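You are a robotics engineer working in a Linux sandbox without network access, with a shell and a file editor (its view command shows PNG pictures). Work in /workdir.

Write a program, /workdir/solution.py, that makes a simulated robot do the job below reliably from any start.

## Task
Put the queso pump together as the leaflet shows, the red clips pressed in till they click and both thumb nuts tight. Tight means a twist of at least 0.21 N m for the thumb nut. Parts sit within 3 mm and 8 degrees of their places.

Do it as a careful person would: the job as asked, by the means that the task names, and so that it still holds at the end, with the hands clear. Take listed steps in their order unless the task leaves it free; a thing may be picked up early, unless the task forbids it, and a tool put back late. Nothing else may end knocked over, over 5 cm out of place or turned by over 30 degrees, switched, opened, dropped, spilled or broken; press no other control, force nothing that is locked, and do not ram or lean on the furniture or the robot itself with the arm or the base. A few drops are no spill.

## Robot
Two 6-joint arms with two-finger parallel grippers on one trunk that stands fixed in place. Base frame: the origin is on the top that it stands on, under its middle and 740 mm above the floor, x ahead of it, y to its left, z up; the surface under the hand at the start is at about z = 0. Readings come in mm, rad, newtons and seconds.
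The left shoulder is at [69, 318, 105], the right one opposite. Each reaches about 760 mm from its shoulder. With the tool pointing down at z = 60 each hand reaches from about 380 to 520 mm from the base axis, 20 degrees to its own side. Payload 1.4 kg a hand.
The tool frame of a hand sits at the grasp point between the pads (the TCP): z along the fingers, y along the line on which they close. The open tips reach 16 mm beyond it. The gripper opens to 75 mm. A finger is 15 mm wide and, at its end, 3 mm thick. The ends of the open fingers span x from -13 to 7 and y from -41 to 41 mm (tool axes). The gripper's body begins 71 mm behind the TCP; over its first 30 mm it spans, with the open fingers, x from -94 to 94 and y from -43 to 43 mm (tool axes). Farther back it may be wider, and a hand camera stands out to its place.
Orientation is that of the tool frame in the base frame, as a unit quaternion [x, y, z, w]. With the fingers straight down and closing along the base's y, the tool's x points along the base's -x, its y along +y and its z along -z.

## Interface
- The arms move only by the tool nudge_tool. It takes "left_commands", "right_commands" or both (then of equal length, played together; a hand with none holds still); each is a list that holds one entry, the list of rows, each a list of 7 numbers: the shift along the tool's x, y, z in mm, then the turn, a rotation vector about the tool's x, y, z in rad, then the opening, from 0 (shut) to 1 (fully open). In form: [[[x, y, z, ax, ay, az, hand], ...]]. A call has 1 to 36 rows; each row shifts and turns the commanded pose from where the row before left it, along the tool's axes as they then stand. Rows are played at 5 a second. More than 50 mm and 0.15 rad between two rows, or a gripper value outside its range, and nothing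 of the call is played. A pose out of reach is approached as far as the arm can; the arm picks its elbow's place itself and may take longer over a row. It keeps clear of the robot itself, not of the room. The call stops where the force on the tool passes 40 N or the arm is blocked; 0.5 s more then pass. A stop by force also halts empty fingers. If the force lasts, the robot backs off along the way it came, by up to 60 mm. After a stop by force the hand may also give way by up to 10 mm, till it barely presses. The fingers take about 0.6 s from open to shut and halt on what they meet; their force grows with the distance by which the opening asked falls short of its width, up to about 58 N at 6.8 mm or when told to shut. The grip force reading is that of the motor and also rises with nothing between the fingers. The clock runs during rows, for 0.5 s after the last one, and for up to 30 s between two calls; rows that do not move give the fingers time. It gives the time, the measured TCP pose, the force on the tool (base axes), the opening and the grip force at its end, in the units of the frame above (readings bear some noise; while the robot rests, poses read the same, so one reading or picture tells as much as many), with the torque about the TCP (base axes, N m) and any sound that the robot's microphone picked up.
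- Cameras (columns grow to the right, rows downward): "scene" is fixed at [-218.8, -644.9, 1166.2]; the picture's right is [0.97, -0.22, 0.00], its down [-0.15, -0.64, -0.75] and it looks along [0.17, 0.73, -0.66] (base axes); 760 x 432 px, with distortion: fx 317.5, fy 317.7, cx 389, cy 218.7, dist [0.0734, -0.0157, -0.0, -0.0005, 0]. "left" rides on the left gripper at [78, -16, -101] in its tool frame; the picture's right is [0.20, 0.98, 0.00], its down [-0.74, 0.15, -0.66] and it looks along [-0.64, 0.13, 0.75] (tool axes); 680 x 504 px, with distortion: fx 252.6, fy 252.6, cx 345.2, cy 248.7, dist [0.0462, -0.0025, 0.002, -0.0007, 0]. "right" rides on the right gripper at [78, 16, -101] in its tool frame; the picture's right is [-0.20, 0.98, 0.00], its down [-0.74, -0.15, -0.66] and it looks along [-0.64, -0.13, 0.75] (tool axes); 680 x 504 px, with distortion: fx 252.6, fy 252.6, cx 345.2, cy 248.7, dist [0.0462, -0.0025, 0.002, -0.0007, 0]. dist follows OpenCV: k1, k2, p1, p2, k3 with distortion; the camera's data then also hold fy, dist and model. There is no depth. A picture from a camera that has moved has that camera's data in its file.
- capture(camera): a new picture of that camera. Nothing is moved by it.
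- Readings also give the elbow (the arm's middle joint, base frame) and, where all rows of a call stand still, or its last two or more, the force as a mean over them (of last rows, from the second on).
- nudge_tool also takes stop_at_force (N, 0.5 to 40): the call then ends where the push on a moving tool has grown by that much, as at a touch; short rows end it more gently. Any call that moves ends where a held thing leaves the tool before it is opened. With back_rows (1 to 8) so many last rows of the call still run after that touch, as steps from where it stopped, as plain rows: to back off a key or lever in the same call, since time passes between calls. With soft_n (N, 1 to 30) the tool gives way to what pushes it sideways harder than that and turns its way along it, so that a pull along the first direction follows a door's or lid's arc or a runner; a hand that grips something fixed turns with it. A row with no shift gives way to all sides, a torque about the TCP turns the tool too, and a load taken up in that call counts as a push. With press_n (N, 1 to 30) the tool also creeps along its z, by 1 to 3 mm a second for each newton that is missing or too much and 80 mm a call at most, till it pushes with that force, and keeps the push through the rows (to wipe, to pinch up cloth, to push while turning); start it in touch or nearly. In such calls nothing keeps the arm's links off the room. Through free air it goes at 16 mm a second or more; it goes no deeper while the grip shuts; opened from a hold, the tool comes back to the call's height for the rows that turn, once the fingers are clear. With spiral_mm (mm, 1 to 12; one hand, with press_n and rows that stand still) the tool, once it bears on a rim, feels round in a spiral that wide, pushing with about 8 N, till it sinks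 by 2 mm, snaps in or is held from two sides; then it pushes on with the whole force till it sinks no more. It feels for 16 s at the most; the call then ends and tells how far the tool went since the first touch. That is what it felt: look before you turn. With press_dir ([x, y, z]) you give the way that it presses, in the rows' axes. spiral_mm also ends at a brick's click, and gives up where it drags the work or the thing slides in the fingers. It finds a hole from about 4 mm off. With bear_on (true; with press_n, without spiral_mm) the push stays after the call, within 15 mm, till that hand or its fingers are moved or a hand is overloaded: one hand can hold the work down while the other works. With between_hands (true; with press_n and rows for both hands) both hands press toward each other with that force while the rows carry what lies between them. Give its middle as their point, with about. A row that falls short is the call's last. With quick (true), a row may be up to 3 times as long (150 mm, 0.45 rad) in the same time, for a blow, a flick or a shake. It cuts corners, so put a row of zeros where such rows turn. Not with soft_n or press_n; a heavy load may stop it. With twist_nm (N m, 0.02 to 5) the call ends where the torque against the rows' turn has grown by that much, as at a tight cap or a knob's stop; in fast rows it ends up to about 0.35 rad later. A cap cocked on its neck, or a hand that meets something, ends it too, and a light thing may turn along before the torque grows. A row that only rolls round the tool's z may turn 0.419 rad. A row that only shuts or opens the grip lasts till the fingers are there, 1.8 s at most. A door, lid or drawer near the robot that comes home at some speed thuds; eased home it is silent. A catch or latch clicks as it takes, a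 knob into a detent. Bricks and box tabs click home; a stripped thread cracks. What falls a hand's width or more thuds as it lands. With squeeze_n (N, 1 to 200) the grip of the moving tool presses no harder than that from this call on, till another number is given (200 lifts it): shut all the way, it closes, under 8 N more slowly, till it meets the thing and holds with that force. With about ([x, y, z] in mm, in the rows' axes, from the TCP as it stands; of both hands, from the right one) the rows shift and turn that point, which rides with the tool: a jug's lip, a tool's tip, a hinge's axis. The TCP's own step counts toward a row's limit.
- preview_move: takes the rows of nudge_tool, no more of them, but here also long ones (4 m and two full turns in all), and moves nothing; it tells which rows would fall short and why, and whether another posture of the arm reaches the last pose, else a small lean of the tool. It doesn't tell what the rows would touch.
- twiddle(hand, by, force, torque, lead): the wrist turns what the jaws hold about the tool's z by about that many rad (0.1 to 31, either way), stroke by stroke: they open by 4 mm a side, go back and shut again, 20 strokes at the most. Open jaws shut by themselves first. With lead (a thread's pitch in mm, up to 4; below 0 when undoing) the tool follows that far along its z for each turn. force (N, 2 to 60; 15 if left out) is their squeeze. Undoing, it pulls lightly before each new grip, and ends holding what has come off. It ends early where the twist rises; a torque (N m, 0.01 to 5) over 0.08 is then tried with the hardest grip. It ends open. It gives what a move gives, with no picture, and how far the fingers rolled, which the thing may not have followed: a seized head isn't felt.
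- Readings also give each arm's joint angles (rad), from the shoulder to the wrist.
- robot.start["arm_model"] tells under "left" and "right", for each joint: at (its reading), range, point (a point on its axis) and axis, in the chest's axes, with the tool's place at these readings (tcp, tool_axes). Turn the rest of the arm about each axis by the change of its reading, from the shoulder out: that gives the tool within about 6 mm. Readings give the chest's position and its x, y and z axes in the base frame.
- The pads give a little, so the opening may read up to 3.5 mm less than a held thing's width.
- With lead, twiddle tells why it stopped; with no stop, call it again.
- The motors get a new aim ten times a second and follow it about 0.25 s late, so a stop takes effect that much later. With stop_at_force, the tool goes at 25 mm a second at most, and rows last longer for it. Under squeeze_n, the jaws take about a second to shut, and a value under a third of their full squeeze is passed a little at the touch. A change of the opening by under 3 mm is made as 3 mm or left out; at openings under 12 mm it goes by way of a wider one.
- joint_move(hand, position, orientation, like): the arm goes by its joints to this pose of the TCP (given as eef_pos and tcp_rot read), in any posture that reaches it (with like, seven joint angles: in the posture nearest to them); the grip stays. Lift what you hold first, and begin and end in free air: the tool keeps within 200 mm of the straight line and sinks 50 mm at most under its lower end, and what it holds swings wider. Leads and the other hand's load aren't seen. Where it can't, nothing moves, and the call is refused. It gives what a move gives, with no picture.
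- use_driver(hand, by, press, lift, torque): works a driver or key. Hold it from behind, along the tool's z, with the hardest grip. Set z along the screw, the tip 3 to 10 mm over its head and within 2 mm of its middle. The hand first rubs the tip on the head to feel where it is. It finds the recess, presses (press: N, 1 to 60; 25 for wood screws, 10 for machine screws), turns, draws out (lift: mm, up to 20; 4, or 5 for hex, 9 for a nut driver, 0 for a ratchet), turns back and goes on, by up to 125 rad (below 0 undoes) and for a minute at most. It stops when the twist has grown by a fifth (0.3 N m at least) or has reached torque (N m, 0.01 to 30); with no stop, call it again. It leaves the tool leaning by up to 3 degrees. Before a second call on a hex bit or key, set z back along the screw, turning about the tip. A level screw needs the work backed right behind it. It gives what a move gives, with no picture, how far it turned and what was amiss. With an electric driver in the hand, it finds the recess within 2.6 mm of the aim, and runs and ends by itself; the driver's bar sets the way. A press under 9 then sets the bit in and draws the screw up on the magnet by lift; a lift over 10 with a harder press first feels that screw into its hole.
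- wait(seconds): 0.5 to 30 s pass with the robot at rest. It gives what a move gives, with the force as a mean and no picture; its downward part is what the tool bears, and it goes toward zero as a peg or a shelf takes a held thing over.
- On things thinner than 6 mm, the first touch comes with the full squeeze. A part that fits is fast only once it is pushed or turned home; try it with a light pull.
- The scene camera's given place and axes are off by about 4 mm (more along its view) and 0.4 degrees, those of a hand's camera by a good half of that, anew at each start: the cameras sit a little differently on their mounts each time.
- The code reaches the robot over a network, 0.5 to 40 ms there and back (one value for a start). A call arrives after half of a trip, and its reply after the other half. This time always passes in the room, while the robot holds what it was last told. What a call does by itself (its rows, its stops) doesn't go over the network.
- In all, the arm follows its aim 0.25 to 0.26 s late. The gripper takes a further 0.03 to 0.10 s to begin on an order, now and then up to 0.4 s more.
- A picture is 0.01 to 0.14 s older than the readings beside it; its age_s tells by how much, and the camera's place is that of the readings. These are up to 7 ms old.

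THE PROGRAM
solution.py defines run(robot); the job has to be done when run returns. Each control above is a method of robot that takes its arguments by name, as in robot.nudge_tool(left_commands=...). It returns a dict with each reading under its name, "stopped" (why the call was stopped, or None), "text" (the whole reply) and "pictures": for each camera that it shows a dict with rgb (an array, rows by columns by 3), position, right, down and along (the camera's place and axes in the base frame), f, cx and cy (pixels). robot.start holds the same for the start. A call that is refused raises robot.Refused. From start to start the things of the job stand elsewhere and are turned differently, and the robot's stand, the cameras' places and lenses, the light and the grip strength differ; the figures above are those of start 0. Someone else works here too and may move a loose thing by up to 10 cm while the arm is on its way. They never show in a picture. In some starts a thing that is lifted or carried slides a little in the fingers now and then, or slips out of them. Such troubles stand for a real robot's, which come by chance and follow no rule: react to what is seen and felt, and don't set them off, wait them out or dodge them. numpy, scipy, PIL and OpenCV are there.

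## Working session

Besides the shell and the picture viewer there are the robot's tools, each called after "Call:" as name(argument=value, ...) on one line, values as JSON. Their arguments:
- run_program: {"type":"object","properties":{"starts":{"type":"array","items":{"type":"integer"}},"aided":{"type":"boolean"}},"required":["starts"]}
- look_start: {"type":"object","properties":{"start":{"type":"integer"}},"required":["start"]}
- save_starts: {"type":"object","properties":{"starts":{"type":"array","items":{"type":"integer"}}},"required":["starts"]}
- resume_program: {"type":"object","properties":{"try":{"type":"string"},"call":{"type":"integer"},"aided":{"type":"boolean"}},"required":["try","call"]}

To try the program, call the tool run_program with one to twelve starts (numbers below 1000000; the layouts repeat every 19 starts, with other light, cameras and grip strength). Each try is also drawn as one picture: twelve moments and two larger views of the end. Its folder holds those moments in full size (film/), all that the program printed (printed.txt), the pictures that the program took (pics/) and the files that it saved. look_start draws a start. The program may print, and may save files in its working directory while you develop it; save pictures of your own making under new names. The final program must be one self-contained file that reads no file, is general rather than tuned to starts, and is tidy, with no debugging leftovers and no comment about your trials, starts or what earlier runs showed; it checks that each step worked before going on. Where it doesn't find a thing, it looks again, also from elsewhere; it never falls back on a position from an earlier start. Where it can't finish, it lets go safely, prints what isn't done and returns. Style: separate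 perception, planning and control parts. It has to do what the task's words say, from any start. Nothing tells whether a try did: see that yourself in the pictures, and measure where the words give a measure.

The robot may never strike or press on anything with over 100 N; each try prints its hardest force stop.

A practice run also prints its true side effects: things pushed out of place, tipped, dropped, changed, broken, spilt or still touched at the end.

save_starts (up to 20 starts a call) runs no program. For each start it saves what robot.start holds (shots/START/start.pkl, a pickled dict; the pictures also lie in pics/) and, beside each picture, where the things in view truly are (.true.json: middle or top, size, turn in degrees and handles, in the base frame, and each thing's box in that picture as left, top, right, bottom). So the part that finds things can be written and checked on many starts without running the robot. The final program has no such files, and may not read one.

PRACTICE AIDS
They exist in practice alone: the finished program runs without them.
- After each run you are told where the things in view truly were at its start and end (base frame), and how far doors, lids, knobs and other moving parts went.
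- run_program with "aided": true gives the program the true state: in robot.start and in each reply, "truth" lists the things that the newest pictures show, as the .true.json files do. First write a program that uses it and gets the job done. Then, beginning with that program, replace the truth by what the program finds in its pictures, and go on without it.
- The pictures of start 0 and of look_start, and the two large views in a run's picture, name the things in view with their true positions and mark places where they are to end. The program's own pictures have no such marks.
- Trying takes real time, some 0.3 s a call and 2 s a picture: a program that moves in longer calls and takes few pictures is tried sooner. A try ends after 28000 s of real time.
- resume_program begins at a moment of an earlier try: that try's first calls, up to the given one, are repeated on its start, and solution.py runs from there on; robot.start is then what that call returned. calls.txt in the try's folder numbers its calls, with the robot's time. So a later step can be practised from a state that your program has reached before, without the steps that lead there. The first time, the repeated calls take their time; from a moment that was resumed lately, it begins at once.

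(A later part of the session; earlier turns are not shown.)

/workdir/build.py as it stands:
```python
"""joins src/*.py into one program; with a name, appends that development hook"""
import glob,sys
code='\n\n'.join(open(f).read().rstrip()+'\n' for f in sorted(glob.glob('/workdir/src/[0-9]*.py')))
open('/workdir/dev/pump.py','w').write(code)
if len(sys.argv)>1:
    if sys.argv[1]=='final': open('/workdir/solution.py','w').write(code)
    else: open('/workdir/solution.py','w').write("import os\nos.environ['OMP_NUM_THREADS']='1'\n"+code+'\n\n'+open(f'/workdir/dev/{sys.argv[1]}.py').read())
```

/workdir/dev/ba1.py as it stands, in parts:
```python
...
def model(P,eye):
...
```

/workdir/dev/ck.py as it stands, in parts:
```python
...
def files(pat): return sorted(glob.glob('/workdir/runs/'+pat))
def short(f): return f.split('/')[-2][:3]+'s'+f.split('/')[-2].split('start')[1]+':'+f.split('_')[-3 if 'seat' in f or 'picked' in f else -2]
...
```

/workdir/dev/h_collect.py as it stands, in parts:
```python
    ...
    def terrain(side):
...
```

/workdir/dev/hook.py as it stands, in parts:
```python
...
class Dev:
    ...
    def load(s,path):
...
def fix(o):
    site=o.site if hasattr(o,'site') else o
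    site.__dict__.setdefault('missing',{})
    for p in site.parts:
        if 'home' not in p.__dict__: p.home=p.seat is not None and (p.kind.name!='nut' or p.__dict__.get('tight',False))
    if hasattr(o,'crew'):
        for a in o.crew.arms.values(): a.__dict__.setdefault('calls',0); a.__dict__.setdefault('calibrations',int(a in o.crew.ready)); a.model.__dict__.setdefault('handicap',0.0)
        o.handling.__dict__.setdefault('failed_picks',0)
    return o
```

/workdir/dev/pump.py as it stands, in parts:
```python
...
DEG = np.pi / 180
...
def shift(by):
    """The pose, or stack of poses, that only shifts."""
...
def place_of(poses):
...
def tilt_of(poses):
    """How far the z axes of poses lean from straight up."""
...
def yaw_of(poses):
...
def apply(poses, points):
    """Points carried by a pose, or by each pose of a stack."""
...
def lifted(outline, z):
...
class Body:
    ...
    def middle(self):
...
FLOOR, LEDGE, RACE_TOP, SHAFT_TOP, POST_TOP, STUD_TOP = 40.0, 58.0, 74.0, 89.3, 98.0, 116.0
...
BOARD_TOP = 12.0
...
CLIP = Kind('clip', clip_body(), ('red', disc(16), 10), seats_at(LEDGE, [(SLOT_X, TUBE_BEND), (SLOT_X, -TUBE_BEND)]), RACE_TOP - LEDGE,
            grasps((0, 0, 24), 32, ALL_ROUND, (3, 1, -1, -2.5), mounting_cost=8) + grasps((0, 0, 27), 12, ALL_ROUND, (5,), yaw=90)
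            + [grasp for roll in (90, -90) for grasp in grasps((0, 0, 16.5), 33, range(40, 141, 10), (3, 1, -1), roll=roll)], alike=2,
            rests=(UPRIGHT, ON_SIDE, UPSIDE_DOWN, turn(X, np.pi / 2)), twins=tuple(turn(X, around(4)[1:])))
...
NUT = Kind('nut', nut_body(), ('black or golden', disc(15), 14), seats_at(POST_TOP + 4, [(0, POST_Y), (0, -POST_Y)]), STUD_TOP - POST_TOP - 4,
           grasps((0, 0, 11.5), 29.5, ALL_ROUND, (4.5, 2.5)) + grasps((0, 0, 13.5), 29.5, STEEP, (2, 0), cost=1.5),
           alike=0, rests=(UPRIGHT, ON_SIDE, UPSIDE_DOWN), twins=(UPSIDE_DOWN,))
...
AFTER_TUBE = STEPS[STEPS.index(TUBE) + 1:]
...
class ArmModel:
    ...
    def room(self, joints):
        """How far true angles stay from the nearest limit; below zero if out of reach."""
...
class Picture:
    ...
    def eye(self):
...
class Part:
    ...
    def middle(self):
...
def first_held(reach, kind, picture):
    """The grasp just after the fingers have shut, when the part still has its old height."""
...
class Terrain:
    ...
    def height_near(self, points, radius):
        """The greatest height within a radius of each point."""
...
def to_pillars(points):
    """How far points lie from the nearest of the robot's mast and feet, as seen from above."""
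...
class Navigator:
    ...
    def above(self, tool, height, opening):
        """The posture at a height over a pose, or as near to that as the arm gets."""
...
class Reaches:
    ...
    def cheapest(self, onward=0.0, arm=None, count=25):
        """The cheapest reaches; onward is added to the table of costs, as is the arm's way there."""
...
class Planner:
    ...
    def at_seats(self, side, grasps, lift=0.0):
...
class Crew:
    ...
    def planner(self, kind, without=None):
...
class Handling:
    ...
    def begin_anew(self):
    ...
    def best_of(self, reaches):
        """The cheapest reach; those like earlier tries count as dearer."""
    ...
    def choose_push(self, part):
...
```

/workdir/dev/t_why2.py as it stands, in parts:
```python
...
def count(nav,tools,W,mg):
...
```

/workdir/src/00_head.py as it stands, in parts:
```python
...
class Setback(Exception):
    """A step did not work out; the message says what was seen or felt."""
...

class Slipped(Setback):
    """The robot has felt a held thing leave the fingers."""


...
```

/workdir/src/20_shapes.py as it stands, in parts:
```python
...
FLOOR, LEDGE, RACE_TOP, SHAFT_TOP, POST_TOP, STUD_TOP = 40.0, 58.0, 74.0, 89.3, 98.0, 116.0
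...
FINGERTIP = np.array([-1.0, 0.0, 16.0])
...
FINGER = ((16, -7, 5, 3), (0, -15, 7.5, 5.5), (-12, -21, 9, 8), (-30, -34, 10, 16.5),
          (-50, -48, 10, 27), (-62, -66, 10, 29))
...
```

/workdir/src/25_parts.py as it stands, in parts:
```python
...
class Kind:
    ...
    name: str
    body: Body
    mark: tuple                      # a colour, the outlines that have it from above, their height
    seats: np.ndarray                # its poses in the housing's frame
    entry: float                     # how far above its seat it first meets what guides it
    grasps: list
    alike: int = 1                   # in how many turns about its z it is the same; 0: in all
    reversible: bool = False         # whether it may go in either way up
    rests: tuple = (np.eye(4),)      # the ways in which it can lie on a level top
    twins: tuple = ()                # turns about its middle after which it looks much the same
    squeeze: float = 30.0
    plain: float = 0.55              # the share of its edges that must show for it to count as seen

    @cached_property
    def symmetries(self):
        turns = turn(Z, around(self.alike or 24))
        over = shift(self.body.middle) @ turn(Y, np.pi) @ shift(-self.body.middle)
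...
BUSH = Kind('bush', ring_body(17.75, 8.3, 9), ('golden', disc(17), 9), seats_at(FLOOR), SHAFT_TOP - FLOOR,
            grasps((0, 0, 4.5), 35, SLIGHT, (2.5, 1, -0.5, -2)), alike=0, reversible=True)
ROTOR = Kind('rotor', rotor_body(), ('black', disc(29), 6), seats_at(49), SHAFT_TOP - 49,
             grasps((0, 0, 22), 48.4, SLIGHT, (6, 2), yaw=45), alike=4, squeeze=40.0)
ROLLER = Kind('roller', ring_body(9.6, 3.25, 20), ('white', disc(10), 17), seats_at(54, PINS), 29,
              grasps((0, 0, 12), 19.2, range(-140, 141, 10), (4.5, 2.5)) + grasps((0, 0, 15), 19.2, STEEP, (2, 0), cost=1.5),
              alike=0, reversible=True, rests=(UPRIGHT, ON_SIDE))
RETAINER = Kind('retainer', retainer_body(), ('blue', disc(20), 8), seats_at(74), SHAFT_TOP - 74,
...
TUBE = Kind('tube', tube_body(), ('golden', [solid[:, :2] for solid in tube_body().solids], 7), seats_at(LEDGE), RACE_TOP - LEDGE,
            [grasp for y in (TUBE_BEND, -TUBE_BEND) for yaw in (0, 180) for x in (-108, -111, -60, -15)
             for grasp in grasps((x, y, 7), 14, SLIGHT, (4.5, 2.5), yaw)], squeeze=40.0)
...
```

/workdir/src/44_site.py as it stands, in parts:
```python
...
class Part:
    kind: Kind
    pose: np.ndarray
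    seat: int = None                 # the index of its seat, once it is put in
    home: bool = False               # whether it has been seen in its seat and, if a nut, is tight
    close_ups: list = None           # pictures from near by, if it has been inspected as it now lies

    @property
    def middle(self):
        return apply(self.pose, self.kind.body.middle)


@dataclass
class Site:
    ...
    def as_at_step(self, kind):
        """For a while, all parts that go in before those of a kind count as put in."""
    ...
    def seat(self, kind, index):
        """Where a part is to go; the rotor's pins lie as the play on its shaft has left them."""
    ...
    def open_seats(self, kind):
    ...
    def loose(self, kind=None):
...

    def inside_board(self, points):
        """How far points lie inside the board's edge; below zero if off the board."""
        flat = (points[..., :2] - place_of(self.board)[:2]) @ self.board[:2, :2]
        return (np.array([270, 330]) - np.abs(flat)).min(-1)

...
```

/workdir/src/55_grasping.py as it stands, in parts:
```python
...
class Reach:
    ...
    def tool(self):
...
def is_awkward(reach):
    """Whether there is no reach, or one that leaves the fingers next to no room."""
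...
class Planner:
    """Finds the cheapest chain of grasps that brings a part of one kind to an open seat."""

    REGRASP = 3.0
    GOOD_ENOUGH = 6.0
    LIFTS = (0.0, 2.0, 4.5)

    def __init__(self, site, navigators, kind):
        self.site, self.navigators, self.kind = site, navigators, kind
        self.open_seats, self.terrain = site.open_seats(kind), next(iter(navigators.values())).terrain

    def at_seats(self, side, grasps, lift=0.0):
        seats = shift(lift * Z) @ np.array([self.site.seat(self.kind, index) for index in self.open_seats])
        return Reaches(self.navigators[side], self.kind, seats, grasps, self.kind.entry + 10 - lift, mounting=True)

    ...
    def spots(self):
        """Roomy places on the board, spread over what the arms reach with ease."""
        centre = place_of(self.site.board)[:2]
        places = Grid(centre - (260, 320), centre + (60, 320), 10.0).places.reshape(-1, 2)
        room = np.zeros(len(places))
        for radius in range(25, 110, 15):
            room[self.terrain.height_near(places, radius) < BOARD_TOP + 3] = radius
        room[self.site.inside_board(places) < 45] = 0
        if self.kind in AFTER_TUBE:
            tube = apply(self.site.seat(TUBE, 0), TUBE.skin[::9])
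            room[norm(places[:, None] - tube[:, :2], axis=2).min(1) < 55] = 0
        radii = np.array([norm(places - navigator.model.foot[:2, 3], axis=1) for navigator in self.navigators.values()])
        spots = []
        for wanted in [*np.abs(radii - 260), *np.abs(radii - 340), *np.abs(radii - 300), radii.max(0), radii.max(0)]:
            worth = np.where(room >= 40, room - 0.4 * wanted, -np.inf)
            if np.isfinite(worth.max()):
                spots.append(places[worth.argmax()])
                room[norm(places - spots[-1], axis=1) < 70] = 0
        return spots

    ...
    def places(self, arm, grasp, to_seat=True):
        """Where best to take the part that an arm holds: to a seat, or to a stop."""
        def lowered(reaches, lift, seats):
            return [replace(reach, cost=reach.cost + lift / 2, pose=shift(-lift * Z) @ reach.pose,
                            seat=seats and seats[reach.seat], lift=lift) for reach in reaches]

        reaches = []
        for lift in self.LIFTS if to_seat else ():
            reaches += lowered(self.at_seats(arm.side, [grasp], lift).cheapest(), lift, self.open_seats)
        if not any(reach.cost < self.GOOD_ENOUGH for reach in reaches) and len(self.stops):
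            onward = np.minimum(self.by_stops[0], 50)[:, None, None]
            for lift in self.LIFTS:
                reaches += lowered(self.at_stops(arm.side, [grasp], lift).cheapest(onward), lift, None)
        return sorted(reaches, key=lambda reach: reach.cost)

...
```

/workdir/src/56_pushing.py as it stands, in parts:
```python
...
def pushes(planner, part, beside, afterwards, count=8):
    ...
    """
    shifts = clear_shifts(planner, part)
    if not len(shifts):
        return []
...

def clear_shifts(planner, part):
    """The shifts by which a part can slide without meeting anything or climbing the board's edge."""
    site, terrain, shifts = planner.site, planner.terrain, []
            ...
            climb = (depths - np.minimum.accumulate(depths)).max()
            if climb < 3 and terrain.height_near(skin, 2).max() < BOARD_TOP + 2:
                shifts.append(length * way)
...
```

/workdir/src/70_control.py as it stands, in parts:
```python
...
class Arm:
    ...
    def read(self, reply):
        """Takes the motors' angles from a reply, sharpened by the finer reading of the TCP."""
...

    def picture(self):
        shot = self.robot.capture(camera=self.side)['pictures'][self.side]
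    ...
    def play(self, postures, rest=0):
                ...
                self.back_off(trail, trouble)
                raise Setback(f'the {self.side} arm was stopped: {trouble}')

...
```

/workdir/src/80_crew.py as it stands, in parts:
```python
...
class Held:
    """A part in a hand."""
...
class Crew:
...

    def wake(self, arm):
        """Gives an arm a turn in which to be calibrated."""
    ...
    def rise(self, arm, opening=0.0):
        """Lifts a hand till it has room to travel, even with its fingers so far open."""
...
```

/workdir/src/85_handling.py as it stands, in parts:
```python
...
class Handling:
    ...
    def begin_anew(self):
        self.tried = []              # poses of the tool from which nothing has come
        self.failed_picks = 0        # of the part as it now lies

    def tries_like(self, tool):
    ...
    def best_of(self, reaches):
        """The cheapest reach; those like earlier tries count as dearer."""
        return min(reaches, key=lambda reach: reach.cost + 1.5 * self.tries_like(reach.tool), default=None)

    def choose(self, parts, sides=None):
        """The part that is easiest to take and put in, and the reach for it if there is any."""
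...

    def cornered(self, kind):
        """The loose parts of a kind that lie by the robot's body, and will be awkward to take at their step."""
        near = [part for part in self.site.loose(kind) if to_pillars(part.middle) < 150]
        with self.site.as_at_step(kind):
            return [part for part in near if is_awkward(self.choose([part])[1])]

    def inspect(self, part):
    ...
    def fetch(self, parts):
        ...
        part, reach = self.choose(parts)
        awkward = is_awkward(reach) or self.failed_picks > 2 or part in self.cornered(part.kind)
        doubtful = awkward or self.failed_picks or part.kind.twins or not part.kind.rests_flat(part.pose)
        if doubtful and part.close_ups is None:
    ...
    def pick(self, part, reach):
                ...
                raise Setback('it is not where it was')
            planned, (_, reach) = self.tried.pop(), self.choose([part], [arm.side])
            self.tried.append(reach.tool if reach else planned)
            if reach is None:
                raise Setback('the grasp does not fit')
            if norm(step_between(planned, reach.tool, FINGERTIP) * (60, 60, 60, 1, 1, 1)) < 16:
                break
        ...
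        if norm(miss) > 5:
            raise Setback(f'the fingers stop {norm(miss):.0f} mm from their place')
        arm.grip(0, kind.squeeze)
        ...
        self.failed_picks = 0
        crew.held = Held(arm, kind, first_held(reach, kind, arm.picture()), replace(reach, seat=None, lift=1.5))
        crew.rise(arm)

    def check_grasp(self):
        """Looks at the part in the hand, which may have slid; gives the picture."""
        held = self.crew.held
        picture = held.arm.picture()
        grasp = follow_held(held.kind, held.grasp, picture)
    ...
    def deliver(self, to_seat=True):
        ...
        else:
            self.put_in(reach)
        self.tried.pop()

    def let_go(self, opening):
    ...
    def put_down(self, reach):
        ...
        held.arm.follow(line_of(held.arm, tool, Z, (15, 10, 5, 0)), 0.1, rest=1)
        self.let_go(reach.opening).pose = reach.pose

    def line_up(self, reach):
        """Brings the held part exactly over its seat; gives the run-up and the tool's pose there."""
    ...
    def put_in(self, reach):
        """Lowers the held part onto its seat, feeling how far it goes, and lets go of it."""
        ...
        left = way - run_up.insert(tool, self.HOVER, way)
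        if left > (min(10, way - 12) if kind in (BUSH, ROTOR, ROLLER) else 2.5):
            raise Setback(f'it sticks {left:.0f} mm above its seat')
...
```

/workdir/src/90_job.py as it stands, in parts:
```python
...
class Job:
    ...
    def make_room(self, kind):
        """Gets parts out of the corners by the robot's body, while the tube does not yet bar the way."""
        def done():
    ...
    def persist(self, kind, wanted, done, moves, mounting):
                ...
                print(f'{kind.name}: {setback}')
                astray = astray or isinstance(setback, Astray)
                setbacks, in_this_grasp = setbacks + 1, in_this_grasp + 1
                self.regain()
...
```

```bash
cd /workdir; cp -r src src_bak_031; python3 - <<'E'
def sub(p,a,b,n=1):
    s=open(p).read(); assert s.count(a)>=1,(p,a); assert n==0 or s.count(a)==n,(p,a,s.count(a)); open(p,'w').write(s.replace(a,b))
sub('src/00_head.py','''class Slipped(Setback):''','''class Blocked(Setback):
    """A hand has met something that should not be there."""


class Slipped(Setback):''')
# parts
sub('src/25_parts.py','''    rests: tuple = (np.eye(4),) ''','''    slides: bool = False             # whether it goes home by its own weight
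    rests: tuple = (np.eye(4),) ''')
sub('src/25_parts.py','''alike=0, reversible=True)
ROTOR''','''alike=0, reversible=True, slides=True)
ROTOR''')
sub('src/25_parts.py','''alike=4, squeeze=40.0)
ROLLER''','''alike=4, slides=True, squeeze=40.0)
ROLLER''')
sub('src/25_parts.py','''alike=0, reversible=True, rests=''','''alike=0, reversible=True, slides=True, rests=''')
# site
sub('src/44_site.py','''    def inside_board(self, points):''','''    def to_tube(self, points):
        """How far points lie from the tube's place, as seen from above."""
        tube = apply(self.seat(TUBE, 0), TUBE.skin[::3])
        return norm(points[..., None, :2] - tube[:, :2], axis=-1).min(-1)

    def is_roofed(self, part):
        """Whether a part lies under an end of the mounted tube, on which it would catch if lifted."""
        skin = apply(part.pose, part.kind.skin)
        return not self.open_seats(TUBE) and skin[:, 2].max() < BOARD_TOP + LEDGE and self.to_tube(skin).min() < 7

    def inside_board(self, points):''')
# grasping
sub('src/55_grasping.py','''    LIFTS = (0.0, 2.0, 4.5)
''','''    LIFTS = (0.0, 2.0, 4.5)          # how far above its place a part may be let go
    SLIDES = (8.0, 13.0)             # and one that slides down a pin from there
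''')
sub('src/55_grasping.py','''            tube = apply(self.site.seat(TUBE, 0), TUBE.skin[::9])
            room[norm(places[:, None] - tube[:, :2], axis=2).min(1) < 55] = 0
''','''            room[self.site.to_tube(places) < 55] = 0
''')
sub('src/55_grasping.py','''cost=reach.cost + lift / 2,''','''cost=reach.cost + min(lift / 2, np.sqrt(lift)),''')
sub('src/55_grasping.py','''        for lift in self.LIFTS if to_seat else ():''','''        for lift in self.LIFTS + self.SLIDES * self.kind.slides if to_seat else ():''')
# pushing
sub('src/56_pushing.py','''    shifts = clear_shifts(planner, part)
    if not len(shifts):''','''    shifts = clear_shifts(planner, part, next(iter(afterwards.values())).terrain)
    if not len(shifts):''')
sub('src/56_pushing.py','''def clear_shifts(planner, part):
    """The shifts by which a part can slide without meeting anything or climbing the board's edge."""''','''def clear_shifts(planner, part, afterwards):
    """The shifts by which a part can slide into the open without meeting anything or climbing the board's edge."""''')
sub('src/56_pushing.py','''            if climb < 3 and terrain.height_near(skin, 2).max() < BOARD_TOP + 2:''','''            ends_in_the_open = afterwards.height_near(skin[-1], 4).max() < BOARD_TOP + LEDGE
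            if climb < 3 and ends_in_the_open and terrain.height_near(skin, 2).max() < BOARD_TOP + 2:''')
# control
sub('src/70_control.py','''                raise Setback(f'the {self.side} arm was stopped: {trouble}')''','''                raise (Setback if trouble == 'fell short' else Blocked)(f'the {self.side} arm was stopped: {trouble}')''')
sub('src/70_control.py','''    def picture(self):''','''    @property
    def lag(self):
        """How far the hand is kept from where it is aimed."""
        return norm(place_of(self.tool) - place_of(self.model.tool(self.aim)))

    def picture(self):''')
sub('src/80_crew.py','''    def wake(self, arm):''','''    @property
    def by_housing(self):
        return self.working is not None and norm(place_of(self.working.tool) - place_of(self.site.housing)) < 260

    def wake(self, arm):''')
sub('src/90_job.py','''                astray = astray or isinstance(setback, Astray)
''','''                astray = astray or isinstance(setback, Astray) or isinstance(setback, Blocked) and self.crew.by_housing
''')
sub('src/90_job.py','''"""Gets parts out of the corners by the robot's body, while the tube does not yet bar the way."""''','''"""Gets parts out of tight corners, while the tube does not yet bar the way."""''')
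# handling
p='src/85_handling.py'
sub(p,'''        self.tried = []              # poses of the tool from which nothing has come
''','''        self.tried = []              # the poses of the tool that this step has used
        self.stops_made = 0
''')
sub(p,'''        """The cheapest reach; those like earlier tries count as dearer."""
        return min(reaches, key=lambda reach: reach.cost + 1.5 * self.tries_like(reach.tool), default=None)
''','''        """The cheapest reach; those like earlier tries count as dearer, and so does each further stop."""
        return min(reaches, default=None,
                   key=lambda reach: reach.cost + 1.5 * self.tries_like(reach.tool) + self.stops_made * (reach.seat is None))
''')
sub(p,'''    def cornered(self, kind):
        """The loose parts of a kind that lie by the robot's body, and will be awkward to take at their step."""
        near = [part for part in self.site.loose(kind) if to_pillars(part.middle) < 150]
        with self.site.as_at_step(kind):
            return [part for part in near if is_awkward(self.choose([part])[1])]
''','''    def is_cornered(self, part):
        """Whether a part lies by the robot's body or the tube's place, and will be awkward to take at its step."""
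        site = self.site
        if to_pillars(part.middle) > 150 and site.to_tube(apply(part.pose, part.kind.skin)).min() > 25:
            return False
        with site.as_at_step(part.kind):
            return site.is_roofed(part) or is_awkward(self.choose([part])[1])

    def cornered(self, kind):
        return [part for part in self.site.loose(kind) if self.is_cornered(part)]
''')
sub(p,'''        awkward = is_awkward(reach) or self.failed_picks > 2 or part in self.cornered(part.kind)
''','''        awkward = (is_awkward(reach) or self.failed_picks > 2 or self.site.is_roofed(part)
                   or to_pillars(part.middle) < 150 and self.is_cornered(part))
''')
sub(p,'''            raise Setback(f'the fingers stop {norm(miss):.0f} mm from their place')''','''            raise (Blocked if norm(miss) > 12 else Setback)(f'the fingers stop {norm(miss):.0f} mm from their place')''')
sub(p,'''        self.tried.pop()
        self.failed_picks = 0
        crew.held = Held(arm, kind, first_held(reach, kind, arm.picture()), replace(reach, seat=None, lift=1.5))
        crew.rise(arm)
''','''        crew.held = Held(arm, kind, first_held(reach, kind, arm.picture()), replace(reach, seat=None, lift=1.5))
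        crew.rise(arm)
        if arm.lag > 14:
            self.put_down(crew.held.origin)
            raise Blocked('it catches on something')
        self.failed_picks = 0
''')
sub(p,'''            self.put_in(reach)
        self.tried.pop()
''','''            self.put_in(reach)
''')
sub(p,'''        self.let_go(reach.opening).pose = reach.pose
''','''        self.let_go(reach.opening).pose = reach.pose
        self.stops_made += 1
''')
sub(p,'''if kind in (BUSH, ROTOR, ROLLER) else 2.5''','''if kind.slides else 2.5''')
sub('dev/hook.py',"o.handling.__dict__.setdefault('failed_picks',0)","o.handling.__dict__.setdefault('failed_picks',0); o.handling.__dict__.setdefault('stops_made',0)")
E
python3 build.py; cat > dev/t_x.py <<'E'
from ck import *
import collections
L=collections.defaultdict(list)
for f in files('031_start*/ck_*_picked*'):
    job=fix(load(f)); h=job.crew.held
    L[h.kind.name].append((round(h.arm.lag,1),short(f)))
for k,v in L.items(): v.sort(); print(k,len(v),'median',v[len(v)//2][0],v[-4:])
E
cd dev; OMP_NUM_THREADS=1 python3 t_x.py
```

```text
bush 13 median 3.7 [(np.float64(5.8), '031s214:0080'), (np.float64(6.2), '031s222:0046'), (np.float64(7.6), '031s225:0077'), (np.float64(7.7), '031s213:0058')]
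rotor 12 median 3.0 [(np.float64(4.3), '031s221:0123'), (np.float64(4.4), '031s222:0082'), (np.float64(5.1), '031s219:0101'), (np.float64(7.1), '031s223:0083')]
roller 84 median 2.1 [(np.float64(5.8), '031s223:0219'), (np.float64(5.9), '031s214:0257'), (np.float64(6.1), '031s219:0192'), (np.float64(6.2), '031s221:0278')]
retainer 12 median 2.5 [(np.float64(3.1), '031s214:0285'), (np.float64(3.7), '031s230:0255'), (np.float64(4.4), '031s219:0257'), (np.float64(4.7), '031s213:0312')]
tube 14 median 4.2 [(np.float64(4.7), '031s221:0381'), (np.float64(5.0), '031s222:0311'), (np.float64(5.2), '031s220:0301'), (np.float64(6.2), '031s223:0321')]
clip 66 median 2.4 [(np.float64(4.0), '031s228:0492'), (np.float64(4.5), '031s222:0420'), (np.float64(4.9), '031s219:0371'), (np.float64(24.6), '031s230:0421')]
cover 9 median 4.3 [(np.float64(4.8), '031s213:0555'), (np.float64(5.0), '031s223:0442'), (np.float64(5.2), '031s228:0537'), (np.float64(6.7), '031s219:0507')]
nut 24 median 2.7 [(np.float64(3.7), '031s219:0544'), (np.float64(4.0), '031s220:0487'), (np.float64(4.2), '031s228:0805'), (np.float64(4.7), '031s213:0618')]
```

```bash
cd /workdir; cat > dev/t_x.py <<'E'
from ck import *
def rt(r): return r and f'{r.side} cost {r.cost:.1f} seat {r.seat} lift {r.lift} w {r.grasp.width:.0f}/{r.opening:.0f} at {place_of(r.tool).round()} lean {180-tilt_of(r.tool)/DEG:.0f}'
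for n in ('0235','0248','0276','0290','0304'):
    job=fix(load(files(f'031_start216/ck_{n}_picked*')[0])); crew=job.crew; held=crew.held
    job.handling.begin_anew(); t=time.time()
    print(n,rt(job.handling.best_of(crew.planner(ROLLER).places(held.arm,held.grasp))),round(time.time()-t,1))
job=fix(load(files('031_start225/ck_0401_clip*')[0])); job.handling.begin_anew()
print(rt(job.handling.choose(job.site.loose(CLIP))[1]))
for f in files('031_start*/ck_*_retainer.pkl')+files('024_start*/ck_*_retainer.pkl'):
    if 'seat' in f or 'picked' in f or 'insp' in f or 'miss' in f: continue
    job=fix(load(f)); job.handling.begin_anew(); t=time.time()
    out=[(p.kind.name,p.middle.round().tolist(),round(job.site.to_tube(apply(p.pose,p.kind.skin)).min()),round(to_pillars(p.middle))) for k in AFTER_TUBE for p in job.handling.cornered(k)]
    print(short(f),int(f.split('start')[1][:3])%19,out,round(time.time()-t,1))
E
cd dev; OMP_NUM_THREADS=1 python3 t_x.py
```

```text
0235 left cost 12.1 seat None lift 0.0 w 19/33 at [233. 194.  35.] lean 2 2.4
0248 left cost 8.5 seat None lift 0.0 w 19/33 at [219.  93.  32.] lean 52 2.2
0276 right cost 4.8 seat 2 lift 8.0 w 19/26 at [364. -60.  90.] lean 9 0.1
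0290 right cost 6.9 seat None lift 0.0 w 19/33 at [ 278. -210.   34.] lean 8 2.0
0304 right cost 6.9 seat None lift 0.0 w 19/33 at [ 276. -208.   35.] lean 8 1.9
left cost 10.7 seat 0 lift 0.0 w 32/46 at [365.  53.  30.] lean 0
031s213:0336 4 [('nut', [155.0, 390.0, 13.0], 50, 131)] 1.2
031s214:0309 5 [] 2.3
031s219:0272 10 [('clip', [140.0, 293.0, 11.0], 46, 81)] 1.5
031s220:0274 11 [('nut', [116.0, 236.0, 8.0], 98, 85)] 1.3
031s221:0369 12 [] 4.2
031s222:0264 13 [('clip', [147.0, 348.0, 13.0], 48, 99)] 1.8
031s223:0291 14 [('clip', [192.0, 350.0, 16.0], 17, 141)] 1.7
031s225:0331 16 [] 2.1
031s227:0296 18 [('clip', [174.0, 360.0, 16.0], 21, 129)] 2.3
031s228:0286 0 [('clip', [165.0, 248.0, 13.0], 62, 117)] 1.4
031s230:0273 2 [('clip', [421.0, 297.0, 17.0], 1, 361), ('nut', [133.0, 227.0, 8.0], 98, 103)] 1.0
024s200:0274 10 [('clip', [141.0, 291.0, 11.0], 46, 82)] 2.6
024s201:0289 11 [('nut', [113.0, 237.0, 8.0], 98, 82)] 2.2
024s202:0404 12 [] 4.4
024s203:0318 13 [('clip', [146.0, 349.0, 13.0], 49, 99)] 1.8
024s204:0330 14 [('clip', [193.0, 349.0, 17.0], 16, 141)] 1.6
024s205:0346 15 [] 1.6
024s206:0331 16 [] 2.2
024s207:0284 17 [] 0.2
024s208:0272 18 [('clip', [174.0, 361.0, 17.0], 25, 129)] 2.1
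024s209:0282 0 [('clip', [165.0, 248.0, 13.0], 61, 117)] 1.6
024s210:0271 1 [] 4.7
024s211:0294 2 [('clip', [421.0, 298.0, 17.0], 2, 361), ('nut', [132.0, 228.0, 8.0], 98, 102)] 1.2
```

```bash
cd /workdir; cat > dev/t_x.py <<'E'
from ck import *
for n in ('0290','0304'):
    job=fix(load(files(f'031_start216/ck_{n}_picked*')[0])); crew=job.crew; held=crew.held; pl=crew.planner(ROLLER)
    for lift in (4.5,8,11,13,15,17):
        r=pl.at_seats(held.arm.side,[held.grasp],lift).cheapest()
        print(n,lift,[(round(x.cost,1),x.opening, round(yaw_of(x.tool)/DEG)) for x in r[:6]])
    print(apply(held.grasp.pose,FINGERTIP))
T=pl.terrain; c=(place_of(job.site.housing)[:2]-T.CORNER).astype(int)
im=np.clip((T.heights[c[0]-60:c[0]+60,c[1]-60:c[1]+60]-50)/65*255,0,255).astype('u1')
cv2.imwrite('/workdir/v.png',cv2.resize(im[::-1,::-1],None,fx=5,fy=5,interpolation=0))
print(np.unique(T.heights[c[0]-40:c[0]+40,c[1]-40:c[1]+40].round()), FLOOR,LEDGE,RACE_TOP,SHAFT_TOP, FINGER)
E
cd dev; OMP_NUM_THREADS=1 python3 t_x.py; grep -n "def rotor_body" -A14 ../src/20_shapes.py
```

```text
0290 4.5 []
0290 8 []
0290 11 []
0290 13 []
0290 15 [(np.float64(1.9), np.float64(26.2), 91), (np.float64(3.6), np.float64(24.2), -13)]
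0290 17 [(np.float64(1.9), np.float64(26.2), 91), (np.float64(3.6), np.float64(24.2), -13)]
[-2.31 -0.23  6.42]
0304 4.5 []
0304 8 []
0304 11 []
0304 13 [(np.float64(3.8), np.float64(24.2), 93)]
0304 15 [(np.float64(1.3), np.float64(31.2), 93), (np.float64(3.6), np.float64(24.2), -11)]
0304 17 [(np.float64(1.3), np.float64(31.2), 93), (np.float64(1.8), np.float64(26.2), -11)]
[-2.76  0.26  6.82]
[ 53.  66.  70.  86.  93.  99. 102.] 40.0 58.0 74.0 89.3 ((16, -7, 5, 3), (0, -15, 7.5, 5.5), (-12, -21, 9, 8), (-30, -34, 10, 16.5), (-50, -48, 10, 27), (-62, -66, 10, 29))
182:def rotor_body():
183-    body = Body(spacing=2.2)
184-    body.cylinder(29, 0, 5)
185-    body.cylinder(10.3, 5, 25)
186-    body.outline(rectangle(-5.3, 5.3, -5.3, 5.3), 25)
187-    for pin in PINS:
188-        body.block(ring(3, around(8), pin), 5, 32)
189-        body.line((*pin, 5), (*pin, 31), 3)
190-        body.arc(1.6, 33.6, pin)
191-    return body
192-
193-
194-def retainer_body():
195-    body = Body(spacing=2.0)
196-    body.cylinder(11.5, 0, 20)
```

View /workdir/v.png

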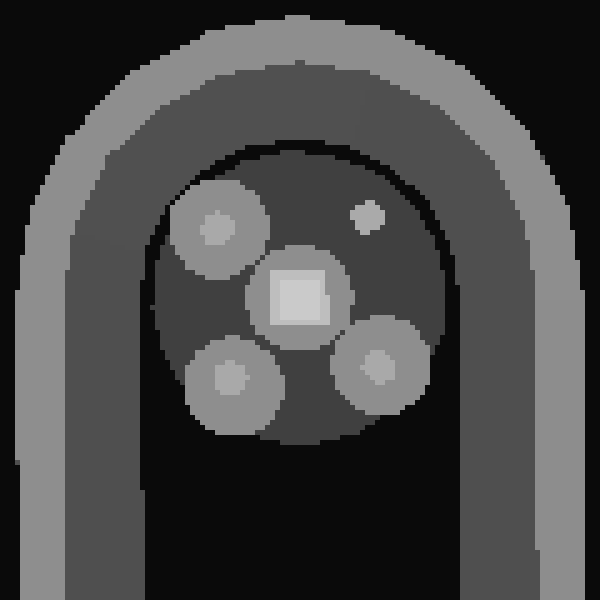

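```bash
cd /workdir; sed -i 's/SLIDES = (8.0, 13.0)             #/SLIDES = (8.0, 12.0, 15.0)       #/' src/55_grasping.py; python3 build.py; cat > dev/t_x.py <<'E'
from ck import *
def rt(r): return r and f'{r.side} cost {r.cost:.1f} seat {r.seat} lift {r.lift} w {r.grasp.width:.0f}/{r.opening:.0f} at {place_of(r.tool).round()} lean {180-tilt_of(r.tool)/DEG:.0f}'
for n in ('0276','0290','0304','0317','0331'):
    job=fix(load(files(f'031_start216/ck_{n}_picked*')[0])); crew=job.crew; held=crew.held
    job.handling.begin_anew(); t=time.time()
    print(n,rt(job.handling.best_of(crew.planner(ROLLER).places(held.arm,held.grasp))),round(time.time()-t,1))
# pushes still found?
for s,k in ((219,CLIP),(220,NUT),(222,CLIP),(223,CLIP),(227,CLIP),(228,CLIP),(230,NUT),(213,NUT)):
    f=[f for f in files(f'031_start{s}/ck_*_retainer.pkl') if not any(w in f for w in ('seat','picked','insp','miss'))][0]
    job=fix(load(f)); job.handling.begin_anew(); t=time.time()
    p=job.handling.cornered(k)[0]; r=job.handling.choose_push(p)
    print(s,p.middle.round(),r and (r.side,round(r.cost,1),r.shift.round()),round(time.time()-t,1))
E
cd dev; OMP_NUM_THREADS=1 python3 t_x.py; cd ..; grep -h "choose_push" runs/031_start*/log.txt | cut -c1-100
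```

```text
0276 right cost 4.7 seat 2 lift 15.0 w 19/33 at [364. -60.  90.] lean 9 0.3
0290 right cost 5.8 seat 2 lift 15.0 w 19/26 at [368. -67.  88.] lean 8 0.1
0304 right cost 5.1 seat 2 lift 15.0 w 19/31 at [368. -68.  89.] lean 8 0.1
0317 right cost 6.9 seat None lift 0.0 w 19/33 at [ 277. -208.   35.] lean 8 2.4
0331 right cost 5.2 seat 2 lift 15.0 w 19/31 at [363. -59.  89.] lean 9 0.1
219 [140. 293.  11.] ('left', np.float64(2.6), array([ -30., -137.,    0.])) 6.4
220 [116. 236.   8.] ('left', np.float64(2.5), array([ -1., -80.,   0.])) 6.7
222 [147. 348.  13.] ('left', np.float64(1.8), array([-29., 106.,   0.])) 6.1
223 [192. 350.  16.] ('left', np.float64(1.2), array([   2., -140.,    0.])) 6.1
227 [174. 360.  16.] ('left', np.float64(0.7), array([-0., 50.,  0.])) 5.9
228 [165. 248.  13.] ('left', np.float64(1.1), array([ -28., -106.,    0.])) 5.1
230 [133. 227.   8.] ('left', np.float64(2.1), array([-21., -77.,   0.])) 8.7
213 [155. 390.  13.] ('left', np.float64(0.8), array([-13.,  48.,   0.])) 6.1
[340 608s] choose_push ('left', np.float64(0.9), array([-40.,  69.,   0.]))
[276 478s] choose_push ('left', np.float64(2.7), array([ -30., -137.,    0.]))
[280 491s] choose_push ('left', np.float64(2.7), array([ -30., -137.,    0.]))
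[436 805s] choose_push ('left', np.float64(0.4), array([-25.,  -1.,   0.]))
[278 492s] choose_push ('left', np.float64(2.5), array([ -1., -80.,   0.]))
[268 470s] choose_push ('left', np.float64(1.9), array([-37., 135.,   0.]))
[272 482s] choose_push ('left', np.float64(1.9), array([-37., 135.,   0.]))
[290 526s] choose_push ('left', np.float64(1.6), array([-40.,  69.,   0.]))
[295 506s] choose_push ('left', np.float64(1.2), array([   2., -140.,    0.]))
[247 451s] choose_push ('right', np.float64(2.3), array([  1., 110.,   0.]))
[251 464s] choose_push ('left', np.float64(3.2), array([-35., 136.,   0.]))
[405 754s] choose_push None
[409 760s] choose_push None
[413 765s] choose_push None
[417 770s] choose_push None
[421 775s] choose_push None
[426 781s] choose_push None
[430 786s] choose_push None
[434 791s] choose_push None
[438 796s] choose_push None
[442 801s] choose_push None
[446 806s] choose_push None
[450 811s] choose_push None
[455 817s] choose_push None
[459 822s] choose_push None
[463 827s] choose_push None
[467 832s] choose_push None
[471 837s] choose_push None
[300 507s] choose_push ('left', np.float64(0.7), array([-0., 80.,  0.]))
[292 513s] choose_push ('left', np.float64(1.3), array([ -36., -135.,    0.]))
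[714 1350s] choose_push None
[742 1397s] choose_push None
[768 1442s] choose_push None
[277 480s] choose_push ('left', np.float64(2.1), array([-21., -77.,   0.]))
[470 853s] choose_push ('left', np.float64(0.3), array([-25.,   0.,   0.]))
```

```bash
cd /workdir; python3 build.py h_job; df -h /workdir | tail -1; du -sh runs
```

```text
/dev/vda        252G   17G   65G  21% /
15G	runs
```

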